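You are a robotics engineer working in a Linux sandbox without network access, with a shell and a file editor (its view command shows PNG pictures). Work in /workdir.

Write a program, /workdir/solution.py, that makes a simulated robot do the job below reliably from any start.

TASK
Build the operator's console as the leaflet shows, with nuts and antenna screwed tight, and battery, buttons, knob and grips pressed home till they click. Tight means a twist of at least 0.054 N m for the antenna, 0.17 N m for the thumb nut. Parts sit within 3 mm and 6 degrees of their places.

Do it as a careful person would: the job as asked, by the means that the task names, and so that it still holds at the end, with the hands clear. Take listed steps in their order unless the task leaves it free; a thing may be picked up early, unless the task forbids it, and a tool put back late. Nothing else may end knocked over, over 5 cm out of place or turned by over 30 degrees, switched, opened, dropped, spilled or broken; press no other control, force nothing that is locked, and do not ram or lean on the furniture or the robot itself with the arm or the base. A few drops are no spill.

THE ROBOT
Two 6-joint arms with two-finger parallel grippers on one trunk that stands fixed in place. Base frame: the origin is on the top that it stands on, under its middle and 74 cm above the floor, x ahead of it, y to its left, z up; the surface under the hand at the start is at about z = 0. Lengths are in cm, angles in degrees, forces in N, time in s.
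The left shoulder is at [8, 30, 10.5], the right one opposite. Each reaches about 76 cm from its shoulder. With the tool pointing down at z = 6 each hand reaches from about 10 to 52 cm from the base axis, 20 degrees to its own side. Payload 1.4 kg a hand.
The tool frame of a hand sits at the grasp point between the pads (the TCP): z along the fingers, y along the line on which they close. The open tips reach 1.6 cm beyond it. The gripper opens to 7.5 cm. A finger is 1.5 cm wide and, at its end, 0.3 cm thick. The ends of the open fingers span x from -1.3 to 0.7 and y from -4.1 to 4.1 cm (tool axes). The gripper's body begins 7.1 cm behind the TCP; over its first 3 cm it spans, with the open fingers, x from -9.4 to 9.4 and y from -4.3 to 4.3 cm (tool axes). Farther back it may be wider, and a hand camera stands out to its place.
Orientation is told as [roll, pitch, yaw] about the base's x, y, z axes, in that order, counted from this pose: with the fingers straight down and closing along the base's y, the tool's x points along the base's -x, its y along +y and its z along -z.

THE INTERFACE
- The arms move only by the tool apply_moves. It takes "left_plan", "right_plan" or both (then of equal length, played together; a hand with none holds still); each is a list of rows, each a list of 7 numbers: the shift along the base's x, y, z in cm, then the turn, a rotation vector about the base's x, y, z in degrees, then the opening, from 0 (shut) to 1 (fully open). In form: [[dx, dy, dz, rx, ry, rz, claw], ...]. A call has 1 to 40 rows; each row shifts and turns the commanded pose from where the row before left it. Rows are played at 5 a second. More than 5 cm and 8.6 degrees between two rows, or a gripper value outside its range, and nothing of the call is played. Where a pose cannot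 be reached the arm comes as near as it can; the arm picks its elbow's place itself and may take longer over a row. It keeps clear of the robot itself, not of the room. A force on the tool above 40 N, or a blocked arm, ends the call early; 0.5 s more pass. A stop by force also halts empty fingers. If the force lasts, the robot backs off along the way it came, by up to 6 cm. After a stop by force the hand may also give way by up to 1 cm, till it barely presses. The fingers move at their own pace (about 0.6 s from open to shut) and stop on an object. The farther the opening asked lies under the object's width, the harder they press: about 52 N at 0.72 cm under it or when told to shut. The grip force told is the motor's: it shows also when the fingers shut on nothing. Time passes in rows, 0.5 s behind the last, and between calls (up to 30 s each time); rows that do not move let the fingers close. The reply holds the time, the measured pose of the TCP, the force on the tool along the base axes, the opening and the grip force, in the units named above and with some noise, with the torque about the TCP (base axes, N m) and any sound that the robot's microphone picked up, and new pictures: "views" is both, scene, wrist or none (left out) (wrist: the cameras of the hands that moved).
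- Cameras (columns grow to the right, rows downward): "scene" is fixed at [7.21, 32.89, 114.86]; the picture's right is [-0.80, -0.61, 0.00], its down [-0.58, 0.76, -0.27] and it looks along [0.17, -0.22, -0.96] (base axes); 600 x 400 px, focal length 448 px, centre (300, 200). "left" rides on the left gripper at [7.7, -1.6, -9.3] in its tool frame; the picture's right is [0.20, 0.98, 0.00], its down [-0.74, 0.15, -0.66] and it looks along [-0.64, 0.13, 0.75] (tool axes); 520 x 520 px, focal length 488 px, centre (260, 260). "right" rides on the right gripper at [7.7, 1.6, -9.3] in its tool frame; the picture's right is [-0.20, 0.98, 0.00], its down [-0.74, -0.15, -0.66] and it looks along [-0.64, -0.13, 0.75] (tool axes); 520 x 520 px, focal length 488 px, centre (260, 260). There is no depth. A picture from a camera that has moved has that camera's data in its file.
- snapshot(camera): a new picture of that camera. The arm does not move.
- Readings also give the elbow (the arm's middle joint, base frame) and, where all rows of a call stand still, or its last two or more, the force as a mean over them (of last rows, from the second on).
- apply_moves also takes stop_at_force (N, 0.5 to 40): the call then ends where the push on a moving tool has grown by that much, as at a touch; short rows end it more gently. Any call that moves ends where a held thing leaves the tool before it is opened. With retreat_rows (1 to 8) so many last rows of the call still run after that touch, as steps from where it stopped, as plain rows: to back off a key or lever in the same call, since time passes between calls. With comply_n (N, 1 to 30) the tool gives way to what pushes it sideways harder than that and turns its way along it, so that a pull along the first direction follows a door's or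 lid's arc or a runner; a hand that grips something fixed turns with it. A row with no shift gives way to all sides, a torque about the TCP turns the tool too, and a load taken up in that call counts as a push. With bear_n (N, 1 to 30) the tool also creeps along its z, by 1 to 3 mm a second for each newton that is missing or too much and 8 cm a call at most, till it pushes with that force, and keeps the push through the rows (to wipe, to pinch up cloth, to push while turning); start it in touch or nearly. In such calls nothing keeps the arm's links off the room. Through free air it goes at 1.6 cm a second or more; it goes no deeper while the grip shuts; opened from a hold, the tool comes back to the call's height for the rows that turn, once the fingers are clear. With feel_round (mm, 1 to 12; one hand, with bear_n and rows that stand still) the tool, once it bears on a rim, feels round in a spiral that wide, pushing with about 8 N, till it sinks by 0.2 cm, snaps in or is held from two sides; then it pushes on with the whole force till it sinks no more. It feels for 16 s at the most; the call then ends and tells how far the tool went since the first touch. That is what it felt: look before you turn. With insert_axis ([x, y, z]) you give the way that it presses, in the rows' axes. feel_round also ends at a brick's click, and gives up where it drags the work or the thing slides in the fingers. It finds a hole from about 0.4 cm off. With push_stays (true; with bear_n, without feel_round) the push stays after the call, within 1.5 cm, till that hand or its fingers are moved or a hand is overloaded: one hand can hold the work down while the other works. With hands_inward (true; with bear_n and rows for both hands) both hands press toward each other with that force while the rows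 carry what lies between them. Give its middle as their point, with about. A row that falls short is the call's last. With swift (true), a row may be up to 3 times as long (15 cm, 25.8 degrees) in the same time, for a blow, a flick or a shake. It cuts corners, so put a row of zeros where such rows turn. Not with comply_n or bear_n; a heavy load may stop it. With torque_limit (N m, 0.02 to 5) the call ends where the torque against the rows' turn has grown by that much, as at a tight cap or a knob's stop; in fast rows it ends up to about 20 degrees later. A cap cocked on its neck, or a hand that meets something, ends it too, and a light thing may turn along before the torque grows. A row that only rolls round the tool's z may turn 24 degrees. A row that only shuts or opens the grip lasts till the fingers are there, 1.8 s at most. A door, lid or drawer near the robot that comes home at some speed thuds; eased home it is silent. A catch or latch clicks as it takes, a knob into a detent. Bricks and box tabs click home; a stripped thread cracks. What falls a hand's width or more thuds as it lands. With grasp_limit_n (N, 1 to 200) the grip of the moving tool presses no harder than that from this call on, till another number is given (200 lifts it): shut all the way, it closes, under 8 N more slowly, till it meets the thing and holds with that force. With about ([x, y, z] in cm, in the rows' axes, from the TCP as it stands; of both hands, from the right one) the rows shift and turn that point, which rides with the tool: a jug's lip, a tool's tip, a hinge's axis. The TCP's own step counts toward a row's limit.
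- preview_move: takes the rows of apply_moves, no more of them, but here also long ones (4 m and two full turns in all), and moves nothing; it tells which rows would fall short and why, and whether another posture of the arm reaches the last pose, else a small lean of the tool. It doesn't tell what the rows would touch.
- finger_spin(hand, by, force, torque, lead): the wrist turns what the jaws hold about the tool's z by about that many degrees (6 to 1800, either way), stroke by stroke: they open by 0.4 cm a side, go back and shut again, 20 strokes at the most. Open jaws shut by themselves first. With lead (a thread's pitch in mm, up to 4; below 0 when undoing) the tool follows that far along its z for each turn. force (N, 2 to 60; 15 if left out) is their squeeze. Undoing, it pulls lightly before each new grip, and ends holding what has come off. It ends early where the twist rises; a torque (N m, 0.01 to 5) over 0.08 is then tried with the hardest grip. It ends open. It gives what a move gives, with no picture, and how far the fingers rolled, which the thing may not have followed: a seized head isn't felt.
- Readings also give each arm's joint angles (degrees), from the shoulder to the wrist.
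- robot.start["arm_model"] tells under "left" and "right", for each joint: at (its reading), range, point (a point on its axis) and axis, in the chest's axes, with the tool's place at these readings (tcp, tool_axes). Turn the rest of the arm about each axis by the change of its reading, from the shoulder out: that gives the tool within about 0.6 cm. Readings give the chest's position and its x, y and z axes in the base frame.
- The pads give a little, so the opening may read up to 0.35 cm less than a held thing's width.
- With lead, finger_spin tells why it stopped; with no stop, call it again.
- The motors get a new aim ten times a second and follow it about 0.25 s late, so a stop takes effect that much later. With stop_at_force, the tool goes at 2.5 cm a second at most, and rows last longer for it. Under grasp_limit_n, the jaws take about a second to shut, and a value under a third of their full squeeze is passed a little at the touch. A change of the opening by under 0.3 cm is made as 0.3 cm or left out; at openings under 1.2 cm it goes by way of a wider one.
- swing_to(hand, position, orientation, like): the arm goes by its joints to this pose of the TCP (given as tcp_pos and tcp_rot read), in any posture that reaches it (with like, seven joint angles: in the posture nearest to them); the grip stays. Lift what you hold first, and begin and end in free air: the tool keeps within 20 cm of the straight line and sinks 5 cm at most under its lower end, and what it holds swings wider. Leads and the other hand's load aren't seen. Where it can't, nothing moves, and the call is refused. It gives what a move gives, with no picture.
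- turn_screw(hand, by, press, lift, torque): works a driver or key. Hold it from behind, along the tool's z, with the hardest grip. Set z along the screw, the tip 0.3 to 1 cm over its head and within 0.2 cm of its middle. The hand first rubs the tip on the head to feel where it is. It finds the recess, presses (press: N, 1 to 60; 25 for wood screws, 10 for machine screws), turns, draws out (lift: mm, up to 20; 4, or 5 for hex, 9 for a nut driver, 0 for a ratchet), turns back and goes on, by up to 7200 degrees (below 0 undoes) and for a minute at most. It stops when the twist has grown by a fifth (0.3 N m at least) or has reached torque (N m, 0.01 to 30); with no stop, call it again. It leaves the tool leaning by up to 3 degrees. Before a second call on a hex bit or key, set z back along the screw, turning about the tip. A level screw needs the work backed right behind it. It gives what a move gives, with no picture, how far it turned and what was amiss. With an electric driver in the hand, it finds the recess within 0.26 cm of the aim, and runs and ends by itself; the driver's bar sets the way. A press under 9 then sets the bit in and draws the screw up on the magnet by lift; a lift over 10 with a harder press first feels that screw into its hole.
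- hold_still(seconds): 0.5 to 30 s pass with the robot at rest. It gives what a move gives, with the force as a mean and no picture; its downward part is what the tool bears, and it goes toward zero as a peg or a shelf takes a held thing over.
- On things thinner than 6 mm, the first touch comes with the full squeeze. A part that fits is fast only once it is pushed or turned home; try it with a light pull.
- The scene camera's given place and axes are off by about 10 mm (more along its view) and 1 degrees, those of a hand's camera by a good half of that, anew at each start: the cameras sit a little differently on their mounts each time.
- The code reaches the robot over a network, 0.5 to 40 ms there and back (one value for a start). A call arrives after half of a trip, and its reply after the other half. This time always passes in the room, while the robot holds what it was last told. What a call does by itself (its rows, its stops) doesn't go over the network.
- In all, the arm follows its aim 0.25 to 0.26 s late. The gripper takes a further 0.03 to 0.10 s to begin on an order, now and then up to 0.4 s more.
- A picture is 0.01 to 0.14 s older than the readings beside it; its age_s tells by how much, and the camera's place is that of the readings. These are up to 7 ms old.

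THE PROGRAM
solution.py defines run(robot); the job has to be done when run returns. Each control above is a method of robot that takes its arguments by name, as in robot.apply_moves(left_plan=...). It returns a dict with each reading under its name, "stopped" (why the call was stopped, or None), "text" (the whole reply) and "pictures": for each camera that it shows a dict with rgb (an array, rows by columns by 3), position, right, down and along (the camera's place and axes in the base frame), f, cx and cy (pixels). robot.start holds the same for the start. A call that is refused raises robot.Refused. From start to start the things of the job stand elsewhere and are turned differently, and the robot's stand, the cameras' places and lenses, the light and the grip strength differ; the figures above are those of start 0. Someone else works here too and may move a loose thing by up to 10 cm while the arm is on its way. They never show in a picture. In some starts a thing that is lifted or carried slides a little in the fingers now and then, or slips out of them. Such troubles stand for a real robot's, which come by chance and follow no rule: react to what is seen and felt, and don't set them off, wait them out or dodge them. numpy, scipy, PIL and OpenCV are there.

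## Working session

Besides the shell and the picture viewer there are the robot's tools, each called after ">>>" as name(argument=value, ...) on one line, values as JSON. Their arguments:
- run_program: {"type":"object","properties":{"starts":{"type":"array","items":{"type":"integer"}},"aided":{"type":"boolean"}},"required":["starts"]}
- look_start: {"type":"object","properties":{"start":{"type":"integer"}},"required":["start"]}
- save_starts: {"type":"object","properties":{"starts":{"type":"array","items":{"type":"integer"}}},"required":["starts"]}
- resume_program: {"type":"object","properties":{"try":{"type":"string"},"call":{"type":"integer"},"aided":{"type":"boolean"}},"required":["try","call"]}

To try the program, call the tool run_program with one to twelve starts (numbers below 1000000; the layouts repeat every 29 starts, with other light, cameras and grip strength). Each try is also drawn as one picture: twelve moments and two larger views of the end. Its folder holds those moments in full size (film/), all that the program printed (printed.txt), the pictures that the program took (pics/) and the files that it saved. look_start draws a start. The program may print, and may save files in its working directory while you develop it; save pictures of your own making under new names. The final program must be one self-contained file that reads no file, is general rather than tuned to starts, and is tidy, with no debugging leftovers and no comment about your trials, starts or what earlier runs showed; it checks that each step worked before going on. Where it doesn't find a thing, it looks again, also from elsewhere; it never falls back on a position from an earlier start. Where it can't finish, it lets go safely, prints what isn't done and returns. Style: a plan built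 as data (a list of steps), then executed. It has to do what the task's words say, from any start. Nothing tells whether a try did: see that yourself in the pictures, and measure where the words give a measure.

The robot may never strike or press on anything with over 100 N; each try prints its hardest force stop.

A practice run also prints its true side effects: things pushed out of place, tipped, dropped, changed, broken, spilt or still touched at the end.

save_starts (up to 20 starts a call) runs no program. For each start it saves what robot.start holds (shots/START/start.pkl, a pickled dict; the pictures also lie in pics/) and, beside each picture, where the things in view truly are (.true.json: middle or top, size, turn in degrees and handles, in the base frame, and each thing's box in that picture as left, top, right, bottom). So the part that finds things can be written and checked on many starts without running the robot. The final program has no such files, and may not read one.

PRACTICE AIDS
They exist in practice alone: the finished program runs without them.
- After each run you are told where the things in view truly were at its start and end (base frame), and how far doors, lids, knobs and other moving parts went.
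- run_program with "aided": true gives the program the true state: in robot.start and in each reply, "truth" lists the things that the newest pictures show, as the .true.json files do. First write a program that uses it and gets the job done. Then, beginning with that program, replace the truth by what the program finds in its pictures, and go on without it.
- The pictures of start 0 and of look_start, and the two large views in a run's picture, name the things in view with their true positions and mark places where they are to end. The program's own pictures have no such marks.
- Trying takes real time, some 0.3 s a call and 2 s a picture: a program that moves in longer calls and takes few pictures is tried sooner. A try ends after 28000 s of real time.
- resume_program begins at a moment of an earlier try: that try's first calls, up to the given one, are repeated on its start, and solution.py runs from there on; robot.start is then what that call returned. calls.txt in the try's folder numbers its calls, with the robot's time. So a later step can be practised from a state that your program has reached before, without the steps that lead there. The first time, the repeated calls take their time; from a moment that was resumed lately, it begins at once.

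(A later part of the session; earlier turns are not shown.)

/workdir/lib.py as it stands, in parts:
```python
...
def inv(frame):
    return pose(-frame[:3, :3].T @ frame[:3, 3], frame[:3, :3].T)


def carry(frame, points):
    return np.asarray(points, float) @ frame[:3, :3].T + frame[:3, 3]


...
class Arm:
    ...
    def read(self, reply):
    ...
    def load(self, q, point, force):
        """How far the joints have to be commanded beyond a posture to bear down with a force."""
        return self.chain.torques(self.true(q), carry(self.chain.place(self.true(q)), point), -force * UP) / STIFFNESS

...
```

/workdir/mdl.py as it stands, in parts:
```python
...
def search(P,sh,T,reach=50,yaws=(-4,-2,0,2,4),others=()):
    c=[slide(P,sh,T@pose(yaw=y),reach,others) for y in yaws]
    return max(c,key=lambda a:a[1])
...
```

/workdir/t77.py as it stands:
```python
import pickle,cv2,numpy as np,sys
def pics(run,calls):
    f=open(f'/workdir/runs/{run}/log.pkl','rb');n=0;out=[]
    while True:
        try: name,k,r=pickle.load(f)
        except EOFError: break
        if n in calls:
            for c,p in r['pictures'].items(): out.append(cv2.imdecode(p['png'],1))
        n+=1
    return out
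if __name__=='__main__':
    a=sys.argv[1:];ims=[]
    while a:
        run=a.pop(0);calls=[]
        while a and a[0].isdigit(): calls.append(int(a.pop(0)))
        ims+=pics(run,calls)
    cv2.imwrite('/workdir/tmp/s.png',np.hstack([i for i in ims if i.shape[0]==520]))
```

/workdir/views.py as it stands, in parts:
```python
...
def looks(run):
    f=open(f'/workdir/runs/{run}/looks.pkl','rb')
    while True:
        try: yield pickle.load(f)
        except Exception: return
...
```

>>> run_program(starts=[1,2,3,4,5,6,7,8], aided=true)

```text
start 1: the program ran to its end; ended at 282 s after 99 calls; force stops 0; side effects: none; picture: runs/040_start1/film.png
truly, at the start (base frame, cm): circuit board middle [33.3, -39.6, 2.1], turned -67.0 degrees; face panel middle [44.3, 20.6, 1.0], turned -85.0 degrees; radio module middle [43.6, -11.7, 2.3], turned -140.0 degrees; joystick module middle [31.0, 15.0, 3.6], turned 50.0 degrees; dust boot middle [14.8, -17.2, 1.0], turned -149.0 degrees; joystick module middle [12.3, -10.6, 3.6], turned -162.0 degrees; dust boot middle [50.7, -18.8, 1.0], turned 156.0 degrees; battery middle [19.3, 14.8, 1.2], turned 48.0 degrees; antenna middle [50.6, -42.2, 3.1], turned -110.0 degrees; ball grip middle [14.3, 26.8, 1.4], turned -102.0 degrees; thumb nut middle [32.1, 30.8, 0.8], turned -39.0 degrees; ball grip middle [35.3, -56.2, 1.4], turned 130.0 degrees; thumb nut middle [12.5, -48.7, 0.8], turned -42.0 degrees; green button middle [51.7, -61.2, 0.7], turned -153.0 degrees; yellow button middle [31.0, 20.3, 0.7], turned 178.0 degrees; blue button middle [19.6, -43.3, 0.7], turned -123.0 degrees
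truly, at the end (base frame, cm): circuit board middle [33.3, -39.6, 2.1], turned -67.0 degrees; face panel middle [44.3, 20.6, 1.0], turned -85.0 degrees; radio module middle [43.6, -11.7, 2.3], turned -140.0 degrees; joystick module middle [31.0, 15.0, 3.6], turned 50.0 degrees; dust boot middle [14.8, -17.2, 1.0], turned -149.0 degrees; joystick module middle [12.3, -10.6, 3.6], turned -162.0 degrees; dust boot middle [50.7, -18.8, 1.0], turned 156.0 degrees; battery middle [19.3, 14.8, 1.2], turned 48.0 degrees; antenna middle [50.6, -42.2, 3.1], turned -110.0 degrees; ball grip middle [14.3, 26.8, 1.4], turned -102.0 degrees; thumb nut middle [32.1, 30.8, 0.8], turned -39.0 degrees; ball grip middle [29.6, -29.8, 1.3], turned 113.0 degrees; thumb nut middle [12.5, -48.7, 0.8], turned -42.0 degrees; green button middle [51.7, -61.1, 0.7], turned -153.0 degrees; yellow button middle [31.0, 20.3, 0.7], turned 178.0 degrees; white button middle [29.3, 3.8, 0.7], turned -96.0 degrees
cpu 62

start 2: the program ran to its end; ended at 330 s after 163 calls; force stops 0; side effects: none; picture: runs/040_start2/film.png
truly, at the start (base frame, cm): circuit board middle [44.8, -34.6, 2.1], turned -178.0 degrees; face panel middle [39.9, 17.9, 1.0], turned -91.0 degrees; radio module middle [46.9, -11.4, 2.3], turned 149.0 degrees; joystick module middle [17.7, 3.5, 3.6], turned 87.0 degrees; dust boot middle [27.0, 16.9, 1.0], turned 179.0 degrees; joystick module middle [11.7, -14.4, 3.6], turned 76.0 degrees; dust boot middle [15.4, -44.0, 1.0], turned -16.0 degrees; battery middle [49.0, -5.1, 1.2], turned -34.0 degrees; antenna middle [30.3, -54.1, 3.1], turned -51.0 degrees; ball grip middle [10.0, 15.2, 1.4], turned 27.0 degrees; thumb nut middle [20.5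, -17.5, 0.8], turned 102.0 degrees; thumb nut middle [41.5, -45.7, 0.8], turned 85.0 degrees; green button middle [32.5, -30.1, 0.7], turned 108.0 degrees; yellow button middle [27.8, 4.4, 0.7], turned -60.0 degrees; blue button middle [49.6, -19.3, 0.7], turned -1.0 degrees; white button middle [20.3, -4.4, 0.7], turned -31.0 degrees
truly, at the end (base frame, cm): circuit board middle [44.8, -34.6, 2.1], turned -178.0 degrees; face panel middle [39.9, 17.9, 1.0], turned -91.0 degrees; radio module middle [46.9, -11.4, 2.3], turned 149.0 degrees; joystick module middle [14.2, 4.2, 3.6], turned 119.0 degrees; dust boot middle [27.0, 16.9, 1.0], turned 179.0 degrees; joystick module middle [11.7, -14.4, 3.6], turned 76.0 degrees; battery middle [49.0, -5.1, 1.2], turned -34.0 degrees; antenna middle [30.3, -54.1, 3.1], turned -51.0 degrees; ball grip middle [10.0, 15.2, 1.4], turned 27.0 degrees; thumb nut middle [20.5, -17.5, 0.8], turned 102.0 degrees; ball grip middle [28.2, -41.5, 1.3], turned -147.0 degrees; thumb nut middle [41.5, -45.7, 0.8], turned 85.0 degrees; green button middle [32.5, -30.1, 0.7], turned 108.0 degrees; yellow button middle [27.8, 4.4, 0.7], turned -60.0 degrees; blue button middle [49.6, -19.3, 0.7], turned -1.0 degrees; white button middle [20.3, -4.4, 0.7], turned -31.0 degrees
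cpu 70

start 3: the program ran to its end; ended at 442 s after 139 calls; force stops 0; side effects: none; picture: runs/040_start3/film.png
truly, at the start (base frame, cm): circuit board middle [47.7, -34.7, 2.1], turned -102.0 degrees; face panel middle [57.4, 24.9, 1.0], turned 19.0 degrees; radio module middle [45.8, -9.6, 2.3], turned 56.0 degrees; joystick module middle [30.3, 18.0, 3.6], turned 24.0 degrees; dust boot middle [49.9, -2.4, 1.0], turned 6.0 degrees; joystick module middle [12.4, -49.5, 3.6], turned 110.0 degrees; dust boot middle [16.7, -17.3, 1.0], turned -115.0 degrees; battery middle [10.5, 2.3, 1.2], turned -177.0 degrees; antenna middle [42.1, -49.1, 3.1], turned -115.0 degrees; ball grip middle [22.7, 21.8, 1.4], turned -12.0 degrees; thumb nut middle [17.5, -6.1, 0.8], turned -4.0 degrees; ball grip middle [44.9, -58.5, 1.4], turned 9.0 degrees; thumb nut middle [53.0, -22.7, 0.8], turned 166.0 degrees; yellow button middle [44.9, 1.9, 0.7], turned 97.0 degrees; blue button middle [29.7, -38.8, 0.7], turned 28.0 degrees; white button middle [36.6, 10.8, 0.7], turned 41.0 degrees
truly, at the end (base frame, cm): circuit board middle [47.7, -34.7, 2.1], turned -102.0 degrees; face panel middle [57.4, 24.9, 1.0], turned 19.0 degrees; radio module middle [45.8, -9.6, 2.3], turned 56.0 degrees; joystick module middle [30.3, 18.0, 3.6], turned 24.0 degrees; dust boot middle [49.9, -2.4, 1.0], turned 6.0 degrees; joystick module middle [12.4, -49.5, 3.6], turned 110.0 degrees; dust boot middle [16.7, -17.3, 1.0], turned -115.0 degrees; battery middle [10.5, 2.3, 1.2], turned -177.0 degrees; antenna middle [42.1, -49.1, 3.1], turned -115.0 degrees; ball grip middle [22.7, 21.8, 1.4], turned -12.0 degrees; thumb nut middle [17.5, -6.1, 0.8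], turned -4.0 degrees; ball grip middle [44.9, -58.5, 1.4], turned 9.0 degrees; thumb nut middle [53.0, -22.7, 0.8], turned 166.0 degrees; green button middle [14.7, -30.9, 0.7], turned -49.0 degrees; yellow button middle [44.9, 1.9, 0.7], turned 97.0 degrees; blue button middle [29.7, -38.8, 0.7], turned 28.0 degrees
cpu 76

start 4: the program ran to its end; ended at 381 s after 151 calls; force stops 0; side effects: none; picture: runs/040_start4/film.png
truly, at the start (base frame, cm): circuit board middle [48.1, -26.0, 2.1], turned -68.0 degrees; face panel middle [46.7, 25.9, 1.0], turned -95.0 degrees; radio module middle [52.6, 6.9, 2.3], turned -101.0 degrees; dust boot middle [17.4, 20.3, 1.0], turned -105.0 degrees; joystick module middle [47.1, -1.9, 3.6], turned 27.0 degrees; dust boot middle [22.8, -51.4, 1.0], turned -90.0 degrees; battery middle [42.5, -11.6, 1.2], turned -100.0 degrees; antenna middle [39.5, -38.3, 3.1], turned -103.0 degrees; ball grip middle [10.7, 16.7, 1.4], turned -177.0 degrees; thumb nut middle [29.9, 25.8, 0.8], turned 19.0 degrees; ball grip middle [10.8, -16.7, 1.4], turned 10.0 degrees; thumb nut middle [18.6, 0.2, 0.8], turned -55.0 degrees; green button middle [34.1, -21.8, 0.7], turned 77.0 degrees; yellow button middle [20.7, 25.7, 0.7], turned 92.0 degrees; blue button middle [27.1, -54.7, 0.7], turned 163.0 degrees; white button middle [29.5, 38.4, 0.7], turned -122.0 degrees
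truly, at the end (base frame, cm): circuit board middle [48.1, -26.0, 2.1], turned -68.0 degrees; face panel middle [46.7, 25.9, 1.0], turned -95.0 degrees; radio module middle [52.6, 6.9, 2.3], turned -101.0 degrees; dust boot middle [17.4, 20.3, 1.0], turned -105.0 degrees; joystick module middle [34.9, 30.8, 3.6], turned 87.0 degrees; dust boot middle [22.8, -51.4, 1.0], turned -90.0 degrees; battery middle [42.5, -11.6, 1.2], turned -100.0 degrees; antenna middle [39.5, -38.3, 3.1], turned -103.0 degrees; ball grip middle [10.7, 16.7, 1.4], turned -177.0 degrees; thumb nut middle [29.9, 25.8, 0.8], turned 19.0 degrees; ball grip middle [10.8, -16.7, 1.4], turned 10.0 degrees; thumb nut middle [36.5, 41.3, 0.8], turned 26.0 degrees; green button middle [34.1, -21.8, 0.7], turned 77.0 degrees; yellow button middle [20.7, 25.7, 0.7], turned 92.0 degrees; blue button middle [27.1, -54.7, 0.7], turned 163.0 degrees; white button middle [29.5, 38.4, 0.7], turned -122.0 degrees
cpu 70

start 5: the program ran to its end; ended at 338 s after 107 calls; force stops 0; side effects: none; picture: runs/040_start5/film.png
truly, at the start (base frame, cm): circuit board middle [38.7, -10.1, 2.1], turned 1.0 degrees; face panel middle [43.7, 46.6, 1.0], turned -88.0 degrees; radio module middle [25.2, -1.4, 2.3], turned -1.0 degrees; joystick module middle [18.0, 33.7, 3.6], turned 86.0 degrees; dust boot middle [14.6, 51.1, 1.0], turned -55.0 degrees; joystick module middle [47.8, -0.1, 3.6], turned 161.0 degrees; dust boot middle [19.4, -24.6, 1.0], turned 129.0 degrees; battery middle [48.5, 17.3, 1.2], turned -3.0 degrees; antenna middle [53.3, -10.4, 3.1], turned -106.0 degrees; ball grip middle [44.8, 30.0, 1.4], turned 172.0 degrees; thumb nut middle [17.0, 40.0, 0.8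], turned -82.0 degrees; ball grip middle [32.6, 1.9, 1.4], turned -7.0 degrees; thumb nut middle [13.1, -15.8, 0.8], turned 115.0 degrees; green button middle [31.0, -26.9, 0.7], turned 8.0 degrees; yellow button middle [32.1, 42.9, 0.7], turned -86.0 degrees; blue button middle [48.0, 8.0, 0.7], turned 180.0 degrees
truly, at the end (base frame, cm): circuit board middle [38.7, -10.1, 2.1], turned 1.0 degrees; face panel middle [43.7, 46.6, 1.0], turned -88.0 degrees; radio module middle [25.2, -1.4, 2.3], turned -1.0 degrees; joystick module middle [18.0, 33.7, 3.6], turned 86.0 degrees; dust boot middle [17.0, 57.7, 1.0], turned -61.0 degrees; joystick module middle [47.8, -0.1, 3.6], turned 161.0 degrees; dust boot middle [19.4, -24.6, 1.0], turned 129.0 degrees; battery middle [48.5, 17.3, 1.2], turned -3.0 degrees; antenna middle [41.4, -33.1, 3.1], turned 173.0 degrees; ball grip middle [44.8, 30.0, 1.4], turned 172.0 degrees; thumb nut middle [17.0, 40.0, 0.8], turned -82.0 degrees; ball grip middle [32.6, 1.9, 1.4], turned -7.0 degrees; thumb nut middle [13.1, -15.8, 0.8], turned 115.0 degrees; green button middle [31.0, -26.9, 0.7], turned 8.0 degrees; yellow button middle [32.1, 42.9, 0.7], turned -86.0 degrees; blue button middle [48.0, 8.0, 0.7], turned 180.0 degrees
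cpu 53

start 6: the program ran to its end; ended at 216 s after 71 calls; force stops 0; side effects: none; picture: runs/040_start6/film.png
truly, at the start (base frame, cm): circuit board middle [47.1, -13.8, 2.1], turned -104.0 degrees; face panel middle [56.7, 44.3, 1.0], turned -163.0 degrees; radio module middle [51.9, 3.7, 2.3], turned -137.0 degrees; joystick module middle [47.9, 17.3, 3.6], turned -58.0 degrees; dust boot middle [31.5, 36.9, 1.0], turned -4.0 degrees; dust boot middle [19.1, -30.6, 1.0], turned 77.0 degrees; battery middle [16.4, 14.2, 1.2], turned 45.0 degrees; antenna middle [48.8, -31.5, 3.1], turned -105.0 degrees; thumb nut middle [16.2, 32.2, 0.8], turned -100.0 degrees; ball grip middle [31.7, -28.3, 1.4], turned -15.0 degrees; thumb nut middle [22.3, -13.8, 0.8], turned -132.0 degrees; green button middle [51.8, -4.0, 0.7], turned -64.0 degrees; yellow button middle [50.7, 30.7, 0.7], turned -119.0 degrees; blue button middle [14.8, -7.7, 0.7], turned -152.0 degrees; white button middle [35.0, 30.4, 0.7], turned -11.0 degrees; dial knob middle [22.9, 39.8, 0.9], turned 110.0 degrees
truly, at the end (base frame, cm): circuit board middle [47.1, -13.8, 2.1], turned -104.0 degrees; face panel middle [56.7, 44.3, 1.0], turned -163.0 degrees; radio module middle [51.9, 3.7, 2.3], turned -137.0 degrees; joystick module middle [47.9, 17.3, 3.6], turned -58.0 degrees; dust boot middle [31.5, 36.9, 1.0], turned -4.0 degrees; joystick module middle [32.1, -19.4, 3.6], turned -144.0 degrees; dust boot middle [19.1, -30.6, 1.0], turned 77.0 degrees; battery middle [16.4, 14.2, 1.2], turned 45.0 degrees; ball grip middle [23.5, 44.8, 1.4], turned -39.0 degrees; thumb nut middle [16.2, 32.2, 0.8], turned -100.0 degrees; ball grip middle [31.7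, -28.3, 1.4], turned -15.0 degrees; thumb nut middle [22.3, -13.8, 0.8], turned -132.0 degrees; green button middle [46.4, -2.1, 0.7], turned -61.0 degrees; yellow button middle [50.7, 30.7, 0.7], turned -119.0 degrees; white button middle [36.7, 28.9, 0.7], turned -19.0 degrees; dial knob middle [22.9, 39.8, 0.9], turned 110.0 degrees
cpu 34

start 7: the program ran to its end; ended at 654 s after 234 calls; force stops 0; side effects: none; picture: runs/040_start7/film.png
truly, at the start (base frame, cm): circuit board middle [31.1, -39.8, 2.1], turned 4.0 degrees; face panel middle [45.2, 17.2, 1.0], turned -86.0 degrees; radio module middle [42.3, -29.5, 2.3], turned -42.0 degrees; joystick module middle [19.5, 14.4, 3.6], turned 158.0 degrees; dust boot middle [18.6, -4.0, 1.0], turned -45.0 degrees; joystick module middle [44.5, -38.0, 3.6], turned 18.0 degrees; dust boot middle [46.6, -12.6, 1.0], turned 141.0 degrees; battery middle [48.8, -0.8, 1.2], turned 128.0 degrees; antenna middle [40.2, -53.0, 3.1], turned -80.0 degrees; ball grip middle [9.4, 15.1, 1.4], turned 142.0 degrees; thumb nut middle [23.8, 5.0, 0.8], turned -33.0 degrees; ball grip middle [20.8, -53.3, 1.4], turned 179.0 degrees; thumb nut middle [51.5, -20.1, 0.8], turned 5.0 degrees; green button middle [12.6, -39.1, 0.7], turned -142.0 degrees; yellow button middle [31.7, 27.3, 0.7], turned 150.0 degrees; blue button middle [39.4, -60.5, 0.7], turned 145.0 degrees
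truly, at the end (base frame, cm): circuit board middle [31.1, -39.8, 2.1], turned 4.0 degrees; face panel middle [45.2, 17.2, 1.0], turned -86.0 degrees; radio module middle [42.3, -29.5, 2.3], turned -42.0 degrees; joystick module middle [19.5, 14.4, 3.6], turned 158.0 degrees; dust boot middle [18.6, -4.0, 1.0], turned -45.0 degrees; joystick module middle [44.5, -38.0, 3.6], turned 18.0 degrees; dust boot middle [46.6, -12.6, 1.0], turned 141.0 degrees; battery middle [48.8, -0.8, 1.2], turned 128.0 degrees; antenna middle [40.2, -53.0, 3.1], turned -80.0 degrees; ball grip middle [9.4, 15.1, 1.4], turned 142.0 degrees; thumb nut middle [23.8, 5.0, 0.8], turned -33.0 degrees; ball grip middle [15.0, -46.3, 1.3], turned 51.0 degrees; thumb nut middle [51.5, -20.1, 0.8], turned 5.0 degrees; green button middle [26.7, 10.1, 0.7], turned 94.0 degrees; blue button middle [39.4, -60.5, 0.7], turned 145.0 degrees; dial knob middle [32.9, 33.1, 0.9], turned -44.0 degrees
cpu 192

start 8: the program ran to its end; ended at 290 s after 112 calls; force stops 0; side effects: none; picture: runs/040_start8/film.png
truly, at the start (base frame, cm): circuit board middle [44.9, -24.9, 2.1], turned -61.0 degrees; face panel middle [46.9, 25.0, 1.0], turned -87.0 degrees; radio module middle [46.6, -12.1, 2.3], turned 51.0 degrees; joystick module middle [29.7, 13.9, 3.6], turned -95.0 degrees; dust boot middle [15.5, 7.5, 1.0], turned 176.0 degrees; joystick module middle [11.1, -6.9, 3.6], turned -74.0 degrees; dust boot middle [28.0, -28.5, 1.0], turned 164.0 degrees; battery middle [18.5, -4.4, 1.2], turned -159.0 degrees; antenna middle [39.0, -37.6, 3.1], turned -53.0 degrees; ball grip middle [7.0, 15.3, 1.4], turned 25.0 degrees; thumb nut middle [17.5, 13.8, 0.8],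 turned 43.0 degrees; thumb nut middle [14.2, -17.8, 0.8], turned -111.0 degrees; green button middle [22.0, -29.8, 0.7], turned 157.0 degrees; blue button middle [43.7, -3.8, 0.7], turned -51.0 degrees; white button middle [27.1, 22.9, 0.7], turned -171.0 degrees; dial knob middle [27.5, 29.5, 0.9], turned 117.0 degrees
truly, at the end (base frame, cm): circuit board middle [44.9, -24.9, 2.1], turned -61.0 degrees; face panel middle [46.9, 25.0, 1.0], turned -87.0 degrees; radio module middle [46.6, -12.1, 2.3], turned 51.0 degrees; joystick module middle [34.1, 27.5, 3.6], turned 90.0 degrees; dust boot middle [15.5, 7.5, 1.0], turned 176.0 degrees; joystick module middle [11.1, -6.9, 3.6], turned -74.0 degrees; dust boot middle [28.0, -28.5, 1.0], turned 164.0 degrees; battery middle [31.3, -46.9, 1.2], turned -168.0 degrees; antenna middle [39.0, -37.6, 3.1], turned -53.0 degrees; ball grip middle [7.0, 15.3, 1.4], turned 25.0 degrees; thumb nut middle [17.5, 13.8, 0.8], turned 43.0 degrees; ball grip middle [42.4, -43.2, 1.4], turned -169.0 degrees; thumb nut middle [14.2, -17.8, 0.8], turned -111.0 degrees; green button middle [22.0, -29.8, 0.7], turned 157.0 degrees; blue button middle [43.7, -3.8, 0.7], turned -51.0 degrees; white button middle [27.1, 22.9, 0.7], turned -171.0 degrees
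cpu 59
```

```bash
cd /workdir; for s in 1 2 3 4 5 6 7 8; do echo "== $s"; grep -E "TOSSED|STANDS|LIES|RIGHT|TROUBLE|ERROR|INSPECT|TEXT" runs/040_start$s/notes.txt | cut -c1-210 | sed -E 's/ r[0-9]+ tilt/ |/g' | cut -c1-150; done
```

```text
== 1
[44 118s] TOSSED ball grip [ 43. -30.]
[61 186s] INSPECT ball grip [ 27.88 -30.19  19.86] | 0 yaw 16 [32. 43. 43.] opp 114 | 96 yaw 16 [44. 33. 37.] opp 54 | 64 yaw 29 [27. 44. 39.] opp 69 
[61 186s] STANDS ball grip after 0
[75 214s] TEXT apply_moves ['heard: thud']
[76 216s] TOSSED stop button [ 43. -30.]
[80 236s] INSPECT stop button [  45.26  -30.15 -143.72] | 0 yaw -143 [44. 59. 70.] opp 167 | 180 yaw -126 [28. 19. 21.] opp 64 | 56 yaw 160 [11. 27. 2
[80 236s] STANDS stop button after 0
[92 266s] TOSSED green button [23. 36.]
[99 282s] INSPECT green button [ 49.5  -61.95  59.22] | 0 yaw 61 [41. 51. 31.] opp 119 | 180 yaw 1 [27. 28. 17.] opp 70 | 91 yaw 159 [ 6. 27. 14.] opp
[99 282s] STANDS green button after 0
== 2
[56 129s] TOSSED joystick module [13.  4.]
[61 159s] INSPECT joystick module [  12.71    0.84 -100.71] | 90 yaw -101 [72. 31. 41.] opp 1 | 0 yaw 2 [2. 3. 2.] opp 5
[66 164s] RIGHT joystick module tilt 90.00 to 24.00
[89 217s] INSPECT joystick module [ 13.75   4.49 119.63] | 0 yaw 119 [89. 85. 96.] opp 263 | 90 yaw 116 [1. 3. 2.] opp 6
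[92 223s] STANDS joystick module after 1
[126 248s] TOSSED ball grip [ 33. -44.]
[131 273s] INSPECT ball grip [ 28.63 -41.21 165.32] | 0 yaw 157 [29. 33. 36.] opp 95 | 80 yaw -19 [33. 23. 33.] opp 44 | 64 yaw -17 [21. 28. 37.] opp 
[131 273s] STANDS ball grip after 0
[144 304s] TOSSED stop button [19. 26.]
[148 323s] INSPECT stop button [ 17.6  -24.56 -36.07] | 0 yaw -36 [61. 57. 58.] opp 174 | 56 yaw 92 [35. 32. 30.] opp 32 | 90 yaw -87 [19. 15. 17.] op
[163 330s] STANDS stop button after 0
== 3
[44 129s] TOSSED white button [19.  8.]
[104 347s] INSPECT white button [ 15.02   2.73 125.7 ] | 180 yaw 126 [42. 37. 41.] opp 117 | 0 yaw -53 [25. 25. 26.] opp 72 | 91 yaw 123 [ 8. 20. 15.]
[107 352s] RIGHT white button tilt 180.00 to 110.00
[123 397s] INSPECT white button [  33.33   10.53 -107.54] | 91 yaw -108 [46. 32. 45.] opp 97 | 0 yaw -102 [17. 15. 19.] opp 45 | 180 yaw 145 [ 7. 10. 
[123 397s] RIGHT white button tilt 91.00 to 38.00
[139 442s] INSPECT white button [ 35.     8.38 162.39] | 0 yaw 162 [64. 52. 53.] opp 164 | 180 yaw -106 [24. 28. 29.] opp 78 | 91 yaw 126 [ 8. 33. 11.
[139 442s] STANDS white button after 2
== 4
[57 149s] TOSSED joystick module [35. 46.]
[62 168s] INSPECT joystick module [  31.82   45.83 -159.55] | 90 yaw -159 [40. 49. 72.] opp 1 | 0 yaw 22 [2. 2. 2.] opp 6
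[62 168s] RIGHT joystick module tilt 90.00 to 25.00
[80 210s] INSPECT joystick module [ 33.15  31.77 -91.4 ] | 0 yaw -91 [75. 78. 86.] opp 236 | 90 yaw 175 [4. 3. 4.] opp 7
[80 210s] STANDS joystick module after 1
[100 244s] TOSSED thumb nut [15.  2.]
[105 269s] INSPECT thumb nut [  13.13    3.6  -115.43] | 90 yaw -116 [52. 36. 53.] opp 52 | 0 yaw 143 [16. 16. 23.] opp 51 | 49 yaw -111 [23. 14. 17.]
[110 276s] RIGHT thumb nut tilt 90.00 to 66.00
[119 295s] TROUBLE there is no free way for the arm
[132 332s] INSPECT thumb nut [ 12.12  -2.17 -79.81] | 90 yaw -79 [27. 44. 47.] opp 58 | 49 yaw -67 [10. 27. 15.] opp 35 | 0 yaw -153 [11. 17. 21.] opp
[135 338s] RIGHT thumb nut tilt 90.00 to 29.00
[151 381s] INSPECT thumb nut [  34.46   42.42 -161.39] | 0 yaw -161 [89. 76. 80.] opp 238 | 180 yaw 126 [53. 32. 32.] opp 115 | 49 yaw 138 [23. 35. 24
[151 381s] STANDS thumb nut after 2
== 5
[34 115s] TOSSED antenna [ 41. -24.]
[38 134s] INSPECT antenna [ 37.41 -31.02 128.99] | 93 yaw 126 [19. 10. 49.] opp 9 | 0 yaw -141 [2. 4. 0.] opp 5
[38 134s] RIGHT antenna tilt 93.00 to 8.00
[54 179s] INSPECT antenna [  42.85  -32.1  -126.81] | 0 yaw -116 [21. 44. 55.] opp 120 | 93 yaw 50 [1. 0. 2.] opp 2
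[54 179s] STANDS antenna after 1
[62 199s] TEXT apply_moves ['stopped in row 13 (left hand): the held thing left the tool; the commanded pose is now the measured one']
[63 199s] TROUBLE stopped in row 13 (left hand): the held thing left the tool; the commanded pose is now the measured one
[66 208s] TOSSED dial knob [13. -4.]
[83 273s] INSPECT dial knob [28.49 47.32 43.24] | 91 yaw 41 [24. 31. 27.] opp 64 | 0 yaw -76 [21. 24. 23.] opp 67 | 180 yaw 89 [11. 11.  9.] opp 30
[83 273s] RIGHT dial knob tilt 91.00 to 30.00
[100 325s] INSPECT dial knob [ 32.41  38.63 -52.29] | 0 yaw -54 [70. 72. 65.] opp 204 | 180 yaw 6 [11. 16. 18.] opp 41 | 91 yaw 38 [ 7. 10. 14.] opp 1
[100 325s] STANDS dial knob after 1
[106 335s] ERROR Trouble('the dust boot is not where it was') 
== 6
[31 110s] ERROR Unreachable('the arm does not follow') 
[37 128s] ERROR Trouble('the green button is not where it was') 
[50 156s] TOSSED white button [39. 32.]
[54 177s] INSPECT white button [  51.32   28.98 -141.9 ] | 91 yaw -142 [50. 45. 46.] opp 96 | 0 yaw -158 [20. 25. 29.] opp 70 | 180 yaw 160 [ 6. 13. 2
[54 177s] RIGHT white button tilt 91.00 to 26.00
[71 216s] INSPECT white button [  35.19   30.09 -178.08] | 0 yaw 179 [50. 51. 53.] opp 148 | 180 yaw -34 [27. 30. 31.] opp 85 | 91 yaw -131 [15. 13. 3
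[71 216s] STANDS white button after 1
== 7
[46 128s] TEXT apply_moves ['heard: thud']
[47 130s] TOSSED ball grip [ 19. -48.]
[51 154s] INSPECT ball grip [ 14.92 -46.08  80.47] | 0 yaw 94 [29. 33. 23.] opp 82 | 80 yaw -36 [29. 23. 31.] opp 40 | 64 yaw -36 [23. 28. 31.] opp 61
[54 161s] STANDS ball grip after 0
[101 184s] TOSSED green button [13.  4.]
[106 208s] INSPECT green button [15.72  4.17 21.21] | 91 yaw 21 [30. 26. 28.] opp 59 | 0 yaw -178 [18. 17. 17.] opp 44 | 180 yaw -20 [10.  9.  9.] opp
[109 212s] RIGHT green button tilt 91.00 to 21.00
[125 253s] INSPECT green button [  27.13   10.41 -155.19] | 0 yaw -160 [48. 46. 57.] opp 148 | 180 yaw -145 [33. 31. 33.] opp 93 | 91 yaw 32 [22.  9. 
[125 253s] STANDS green button after 1
[171 316s] TOSSED stop button [13.  4.]
[177 345s] INSPECT stop button [  11.95    6.42 -114.9 ] | 56 yaw -118 [46. 38. 54.] opp 46 | 0 yaw 75 [15. 13. 24.] opp 42 | 90 yaw -123 [18. 16. 17.
[182 372s] INSPECT stop button [  11.82    6.46 -117.14] | 56 yaw -113 [47. 39. 52.] opp 37 | 90 yaw -113 [18. 19. 19.] opp 25 | 0 yaw -158 [10. 12. 3
[184 382s] TROUBLE no grip suits the stop button
[187 399s] INSPECT stop button [  11.94    6.41 -114.58] | 56 yaw -119 [44. 35. 52.] opp 41 | 90 yaw -115 [17. 16. 22.] opp 24 | 0 yaw -71 [11. 13. 27
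[192 426s] INSPECT stop button [  11.91    6.43 -115.29] | 56 yaw -119 [40. 34. 52.] opp 40 | 90 yaw -114 [16. 16. 21.] opp 28 | 0 yaw 160 [10. 14. 25
[194 437s] TROUBLE no grip suits the stop button
[197 453s] INSPECT stop button [  11.88    6.44 -115.6 ] | 56 yaw -119 [47. 37. 55.] opp 43 | 90 yaw -114 [20. 18. 21.] opp 25 | 0 yaw 144 [13. 14. 28
[202 480s] INSPECT stop button [  11.88    6.44 -114.79] | 56 yaw -119 [46. 35. 53.] opp 38 | 90 yaw -113 [18. 18. 21.] opp 29 | 0 yaw -142 [12. 13. 2
[204 491s] TROUBLE no grip suits the stop button
[207 508s] INSPECT stop button [  11.88    6.46 -115.38] | 56 yaw -120 [47. 38. 50.] opp 42 | 90 yaw -115 [16. 19. 23.] opp 25 | 0 yaw 163 [15. 13. 24
[212 535s] INSPECT stop button [  11.87    6.45 -115.2 ] | 56 yaw -118 [46. 40. 54.] opp 44 | 90 yaw -114 [18. 22. 22.] opp 24 | 0 yaw 161 [14.  9. 24
[214 545s] TROUBLE no grip suits the stop button
[217 562s] INSPECT stop button [  11.87    6.47 -115.34] | 56 yaw -120 [46. 40. 55.] opp 46 | 90 yaw -96 [19. 20. 19.] opp 27 | 0 yaw -159 [13. 15. 25
[222 589s] INSPECT stop button [  11.85    6.45 -115.24] | 56 yaw -119 [48. 38. 56.] opp 44 | 90 yaw -113 [18. 19. 19.] opp 30 | 0 yaw 71 [12. 13. 25.
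[224 600s] TROUBLE no grip suits the stop button
[227 616s] INSPECT stop button [  11.83    6.46 -115.85] | 56 yaw -119 [48. 38. 54.] opp 39 | 90 yaw -96 [19. 20. 19.] opp 24 | 0 yaw 145 [11. 13. 27.
[232 643s] INSPECT stop button [  11.84    6.45 -115.32] | 56 yaw -120 [49. 36. 56.] opp 37 | 90 yaw -114 [18. 19. 22.] opp 26 | 0 yaw -52 [13. 14. 27
[234 654s] TROUBLE no grip suits the stop button
[234 654s] ERROR RuntimeError('dev time limit') Traceback (most recent call last):
== 8
[38 128s] TOSSED battery [ 27. -48.]
[42 150s] INSPECT battery [  31.39  -46.84 -174.19] | 0 yaw -175 [76. 71. 78.] opp 12 | 180 yaw -174 [18. 28. 21.] opp 46 | 180 yaw -84 [18. 28. 21.] 
[42 150s] STANDS battery after 0
[71 174s] TOSSED ball grip [ 41. -46.]
[76 199s] INSPECT ball grip [ 41.91 -43.04 -89.5 ] | 0 yaw -90 [43. 36. 36.] opp 113 | 96 yaw -127 [34. 40. 34.] opp 38 | 80 yaw -130 [34. 41. 24.] op
[76 199s] STANDS ball grip after 0
[90 228s] TOSSED joystick module [35. 44.]
[95 248s] INSPECT joystick module [  33.55   38.85 -154.27] | 90 yaw -154 [61. 59. 63.] opp 0 | 0 yaw 116 [2. 2. 2.] opp 4
[95 248s] RIGHT joystick module tilt 90.00 to 25.00
[112 290s] INSPECT joystick module [ 33.04  27.93 179.72] | 0 yaw -180 [78. 84. 88.] opp 246 | 90 yaw -176 [2. 3. 2.] opp 5
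[112 290s] STANDS joystick module after 1
```

```bash
cd /workdir; for s in 1 2 7 8; do grep -A6 "INSPECT ball" runs/040_start$s/notes.txt | grep -E "TRUTH|INSPECT" | cut -c1-330; done; grep -A4 "INSPECT stop" runs/040_start[12]/notes.txt | grep TRUTH | cut -c1-150; sed -n '/^\[2[6-9] /,/^\[32 /p' runs/040_start6/notes.txt | grep -v -E "blob|track" | cut -c1-160 | tail -14;  sed -n '/TOSSED white/,/INSPECT/p' runs/040_start3/notes.txt | grep -E "white|LOOK" | cut -c1-190 | head -24
```

```text
[61 186s] INSPECT ball grip [ 27.88 -30.19  19.86] r0 tilt 0 yaw 16 [32. 43. 43.] opp 114 r3 tilt 96 yaw 16 [44. 33. 37.] opp 54 r1 tilt 64 yaw 29 [27. 44. 39.] opp 69 r2 tilt 80 yaw 19 [37. 34. 39.] opp 50
[61 186s] TRUTH left ball grip [14.3 26.8  1.4] -102.00 tilt 0 foot [0.0, 2.7]
[61 186s] TRUTH left ball grip [ 29.6 -29.8   1.3] 113.00 tilt 79 foot [-0.8, 3.4]
[61 186s] TRUTH right ball grip [14.3 26.8  1.4] -102.00 tilt 0 foot [0.0, 2.7]
[61 186s] TRUTH right ball grip [ 29.6 -29.8   1.3] 113.00 tilt 79 foot [-0.8, 3.4]
[131 273s] INSPECT ball grip [ 28.63 -41.21 165.32] r0 tilt 0 yaw 157 [29. 33. 36.] opp 95 r2 tilt 80 yaw -19 [33. 23. 33.] opp 44 r1 tilt 64 yaw -17 [21. 28. 37.] opp 61 r3 tilt 96 yaw -19 [31. 20. 29.] opp 44
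[131 273s] TRUTH left ball grip [10.  15.2  1.4] 27.00 tilt 0 foot [0.0, 2.7]
[131 273s] TRUTH right ball grip [10.  15.2  1.4] 27.00 tilt 0 foot [0.0, 2.7]
[131 273s] TRUTH right ball grip [ 28.2 -41.5   1.3] -147.00 tilt 79 foot [-0.5, 3.2]
[51 154s] INSPECT ball grip [ 14.92 -46.08  80.47] r0 tilt 0 yaw 94 [29. 33. 23.] opp 82 r2 tilt 80 yaw -36 [29. 23. 31.] opp 40 r1 tilt 64 yaw -36 [23. 28. 31.] opp 61 r3 tilt 96 yaw -41 [32. 18. 25.] opp 37
[51 154s] TRUTH left ball grip [ 9.4 15.1  1.4] 142.00 tilt 0 foot [0.0, 2.7]
[51 154s] TRUTH left ball grip [ 20.8 -53.3   1.4] 179.00 tilt 0 foot [0.0, 2.7]
[51 154s] TRUTH right ball grip [ 9.4 15.1  1.4] 142.00 tilt 0 foot [0.0, 2.7]
[51 154s] TRUTH right ball grip [ 15.  -46.3   1.3] 51.00 tilt 79 foot [-0.6, 3.2]
[76 199s] INSPECT ball grip [ 41.91 -43.04 -89.5 ] r0 tilt 0 yaw -90 [43. 36. 36.] opp 113 r3 tilt 96 yaw -127 [34. 40. 34.] opp 38 r2 tilt 80 yaw -130 [34. 41. 24.] opp 54 r1 tilt 64 yaw -122 [36. 33. 29.] opp 56
[76 199s] TRUTH left ball grip [ 7.  15.3  1.4] 25.00 tilt 0 foot [0.0, 2.7]
[76 199s] TRUTH left ball grip [ 37.1 -47.9   1.4] -66.00 tilt 0 foot [0.0, 2.7]
[76 199s] TRUTH right ball grip [ 7.  15.3  1.4] 25.00 tilt 0 foot [0.0, 2.7]
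[76 199s] TRUTH right ball grip [ 42.4 -43.2   1.4] -169.00 tilt 96 foot [-0.2, 2.9]
[26 92s]     late [-0.16 -0.15  0.11 -0.03  0.31  0.15] way [-1 -1  1  1  1 -1]
[27 96s]     late [-0.04 -0.05  0.35  0.02 -0.11  0.14] way [ 1  1 -1 -1 -1  1]
[27 96s] LOOK right [ 52.99 -24.23  20.87] seen ['circuit board', 'ball in its dish']
[27 96s] PLAN radio module 7.21 left [51.16  5.36] lean [-16.  -0.] None 1.80
[28 102s]     late [-0.29 -0.4  -0.29  0.22  0.19 -0.05] way [-1 -1  1  1  1 -1]
[29 108s] DRIFT [-0.27 -0.54 -0.04  5.77  0.06 -0.06]
[31 110s] ERROR Unreachable('the arm does not follow') 
[32 112s]     late [ 0.   -0.84 -2.66  0.   -0.    0.  ] way [ 0 -1 -1  0  0  0]
[44 129s] TOSSED white button [19.  8.]
[45 131s]  blob 1697 [46.74 27.84] [('white button', '0.42 0.77 0.45'), ('white button', '0.35 0.64 0.64'), ('white button', '0.34 0.67 0.70')]
[45 131s]  blob 835 [39.35 30.74] [('white button', '0.24 0.52 1.00'), ('white button', '0.21 0.41 1.00'), ('white button', '0.17 0.34 1.00')]
[45 131s]  blob 286 [23.44 38.06] [('white button', '0.74 0.82 0.28'), ('white button', '0.71 0.77 0.27'), ('white button', '0.71 0.77 0.27')]
[45 131s] LOOK right [18.79  8.   15.37] seen []
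[47 141s]  blob 2384 [29.21 17.22] [('white button', '0.75 0.87 0.12'), ('joystick module', '0.55 0.96 0.36'), ('joystick module', '0.50 0.94 0.35')]
[47 141s]  blob 1469 [14.85  2.47] [('white button', '0.58 0.95 1.00'), ('white button', '0.57 0.95 1.00'), ('white button', '0.57 0.95 1.00')]
[47 141s] LOOK left [19.9   9.71 15.16] seen ['case', 'battery', 'ball grip']
[48 144s] LOOK left [30.08 20.18 15.33] seen ['joystick module']
[49 147s]  blob 1329 [ 6.93 27.49] [('white button', '0.34 0.61 0.41'), ('joystick module', '0.27 0.74 0.31'), ('white button', '0.25 0.43 0.30')]
[49 147s] LOOK left [27.72 28.84 13.47] seen ['ball grip', 'dial knob']
[50 154s]  blob 1453 [15.3   2.31] [('white button', '0.55 0.93 1.00'), ('white button', '0.55 0.93 1.00'), ('white button', '0.55 0.92 1.00')]
[50 154s] LOOK left [10.47  9.72 12.94] seen ['case', 'battery', 'dust boot', 'thumb nut']
[51 158s]  blob 1326 [14.93  3.05] [('white button', '0.59 0.94 1.00'), ('white button', '0.58 0.93 1.00'), ('white button', '0.58 0.93 1.00')]
[51 158s] LOOK left [16.19 -2.09 14.76] seen ['battery', 'case', 'thumb nut']
[52 161s]  blob 946 [14.52  2.46] [('dial knob', '0.62 0.86 1.00'), ('white button', '0.60 0.96 1.00'), ('white button', '0.60 0.96 1.00')]
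[52 161s] LOOK left [30.75 10.51 22.16] seen ['case', 'joystick module', 'yellow button', 'thumb nut']
[53 165s]  blob 873 [15.05  2.34] [('dial knob', '0.63 0.88 1.00'), ('white button', '0.61 0.99 1.00'), ('white button', '0.61 0.98 1.00')]
[53 165s] LOOK left [13.09 13.44 22.63] seen ['case', 'battery', 'ball grip']
[54 170s] LOOK left [46.12 10.37 22.35] seen ['face panel', 'case', 'dust boot', 'yellow button']
[55 172s]  blob 1039 [49.2  49.75] [('white button', '0.48 0.56 0.55'), ('white button', '0.47 0.56 0.55'), ('white button', '0.46 0.54 0.54')]
[55 172s] LOOK left [45.68 23.54 21.96] seen ['face panel']
[56 175s] LOOK left [31.78 22.49 22.22] seen ['face panel', 'joystick module', 'dial knob']
[57 178s] LOOK left [25.52 28.54 16.56] seen ['ball grip', 'dial knob']
```

```bash
cd /workdir; cat > t79.py <<'E'
# crops of the inspection views
exec(open('/workdir/lib.py').read())
import pickle,re,sys
from t77 import pics
def inspections(run,name):
    notes=open(f'/workdir/runs/{run}/notes.txt').read().split('\n');looks=[];f=open(f'/workdir/runs/{run}/looks.pkl','rb');dumps={}
    while True:
        try: d=pickle.load(f);dumps[d['call']]=d
        except EOFError: break
    for i,l in enumerate(notes):
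        if ' LOOK ' in l: looks.append(int(l[1:].split()[0]))
        if 'INSPECT '+name in l:
            spot=np.array(re.search(r'\] INSPECT [a-z ]+\[(.*?)\]',l).group(1).split(),float)
            yield looks[-3:],spot,[dumps[c] for c in looks[-3:]],notes[i+1:i+6]
if __name__=='__main__':
    rows=[]
    for run in sys.argv[2:]:
        for calls,spot,dumps,_ in inspections(run,sys.argv[1]):
            row=[]
            for im,d in zip(pics(run,calls),dumps):
                p=carry(inv(d['camera']),[*spot[:2],1.2]);u=(p[:2]/p[2]*488+260).astype(int).clip(50,470)
                row.append(cv2.resize(im[u[1]-50:u[1]+50,u[0]-50:u[0]+50],None,fx=2.5,fy=2.5,interpolation=cv2.INTER_CUBIC))
            rows.append(np.hstack(row))
    rows+=[rows[0]*0]*(len(rows)%2)
    cv2.imwrite('/workdir/tmp/s.png',np.vstack([np.hstack(rows[i:i+2]) for i in range(0,len(rows),2)]))
E
cd scratch; NOTES=/dev/null PYTHONPATH=$PYTHONPATH:/workdir python ../t79.py "ball grip" 040_start1 040_start2 040_start7 040_start8; grep -n "class Edges" -A75 ../src/c_vision.py | cut -d- -f2-
```

```text
111:class Edges:
    """Points on the visible edges of a shape, each with the change of colour to expect across it."""

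    def __init__(self, picture, shape, frame, others=(), most=700):
        facing = shape.normals @ inv(frame)[:3, 3] > shape.offsets
        one, two = facing[shape.edges[:, 2]], facing[shape.edges[:, 3]]
        ends = shape.edges[(one ^ two) | (shape.sharp & one), :2]
        corners = carry(frame, shape.corners)
        ends = ends[(corners[ends, 2] > 2).all(1)]
        flat = picture.project(corners)
        along = flat[ends[:, 1]] - flat[ends[:, 0]]
        lengths = np.linalg.norm(along, axis=1)
        total = np.r_[0, np.cumsum(lengths)]
        marks = np.arange(1.0, total[-1], np.clip(total[-1] / (3 * most), 2.0, 8.0))
        which = np.searchsorted(total, marks) - 1
        share = ((marks - total[which]) / lengths[which])[:, None]
        ends, across = ends[which], unit(along[which]) @ [[0, 1], [-1, 0]]
        points = corners[ends[:, 0]] * (1 - share) + corners[ends[:, 1]] * share
        pixels = picture.project(points)
        keep = np.flatnonzero(picture.inside(pixels))
        probes = pixels[keep] + across[keep] * np.array([0, 0.8, -0.8])[:, None, None]
        depth, colour, shade, _ = picture.cast([(shape, frame), *others, *picture.hand], probes.reshape(-1, 2))
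        depth, (_, one, two) = depth.reshape(3, -1), (colour * shade).reshape(3, -1, 3)
        sides = np.array([one - two, 0.6 * one - two, one - 0.6 * two, 0.33 * one - two, one - 0.33 * two]).transpose(1, 0, 2)
        strength = np.linalg.norm(one - two, axis=1)
        painted = np.linalg.norm(np.subtract(*colour.reshape(3, -1, 3)[1:]), axis=1) > 0
        sides[~painted] = sides[~painted, :1]
        good = np.flatnonzero((depth[0] > points[keep, 2] - 0.08) & (strength > 14)
                              & (depth[1:].min(0) > points[keep, 2] - 0.6))
        good = good[::len(good) // most + 1]
        keep = keep[good]
        self.picture, self.ends, self.share, self.across = picture, ends[keep], share[keep], across[keep]
        self.local, self.pixels = carry(inv(frame), points[keep]), pixels[keep]
        self.contrasts, self.strength, self.trust = unit(sides[good]), strength[good], 0.3 + 0.7 * painted[good]

    def __len__(self):
        return len(self.pixels)

    def scan(self, reach):
        """Finds the picture's edges of the expected colour change within reach pixels of each point."""
        steps = np.arange(-reach - 1.5, reach + 1.6, 0.5)
        line = self.pixels[:, None] + steps[:, None] * self.across[:, None]
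        side = (self.across @ [[0, 1], [-1, 0]])[:, None]
        profile = (self.picture.sample(line + side) + self.picture.sample(line - side)) / 2
        slope = profile[:, 2:] - profile[:, :-2]
        response = (slope @ self.contrasts.swapaxes(1, 2) * [1, 0.8, 0.8, 0.7, 0.7]).max(-1).clip(0)
        response = response ** 3 / ((slope ** 2).sum(-1) + 1e-6)
        left, middle, right = response[:, :-2], response[:, 1:-1], response[:, 2:]
        peak = (middle > left) & (middle >= right) & (middle > 1.5)
        self.offsets = steps[2:-2] + np.where(peak, (left - right) / (4 * (left + right - 2 * middle) - 1e-9), 0)
        self.merit = peak * middle ** 2 / (middle ** 2 + (2.5 + 0.04 * self.strength[:, None]) ** 2)

    def shift(self, frame):
        """How far each point lies across its edge at this pose, and how that changes with a small step."""
        points = carry(frame, self.local)
        moved_by = ((self.picture.project(points) - self.pixels) * self.across).sum(1)
        pull = np.c_[self.across, -(self.across * points[:, :2]).sum(1) / points[:, 2]]
        pull = (pull * self.picture.focal / points[:, 2:]) @ frame[:3, :3]
        return moved_by, np.c_[pull, np.radians(np.cross(self.local, pull))]

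    def match(self, moved_by, spread):
        """The likeliest distance from each point to its edge, and the weight that it deserves."""
        gaps = self.offsets - moved_by[:, None]
        odds = self.merit * np.exp(-0.5 * np.minimum((gaps / spread) ** 2, 60))
        total = odds.sum(1)
        return (odds * gaps).sum(1) / (total + 1e-9), total / (total + 0.3)


class Sight:
    """How much of a shape should be in view, and whether its colours or those of the table are there."""

    def __init__(self, picture, shape, frame, others=()):
        self.share = self.area = self.likeness = self.bare = self.alone = 0.0
        box = picture.frames(shape, frame)
        if box is None:
            return
```

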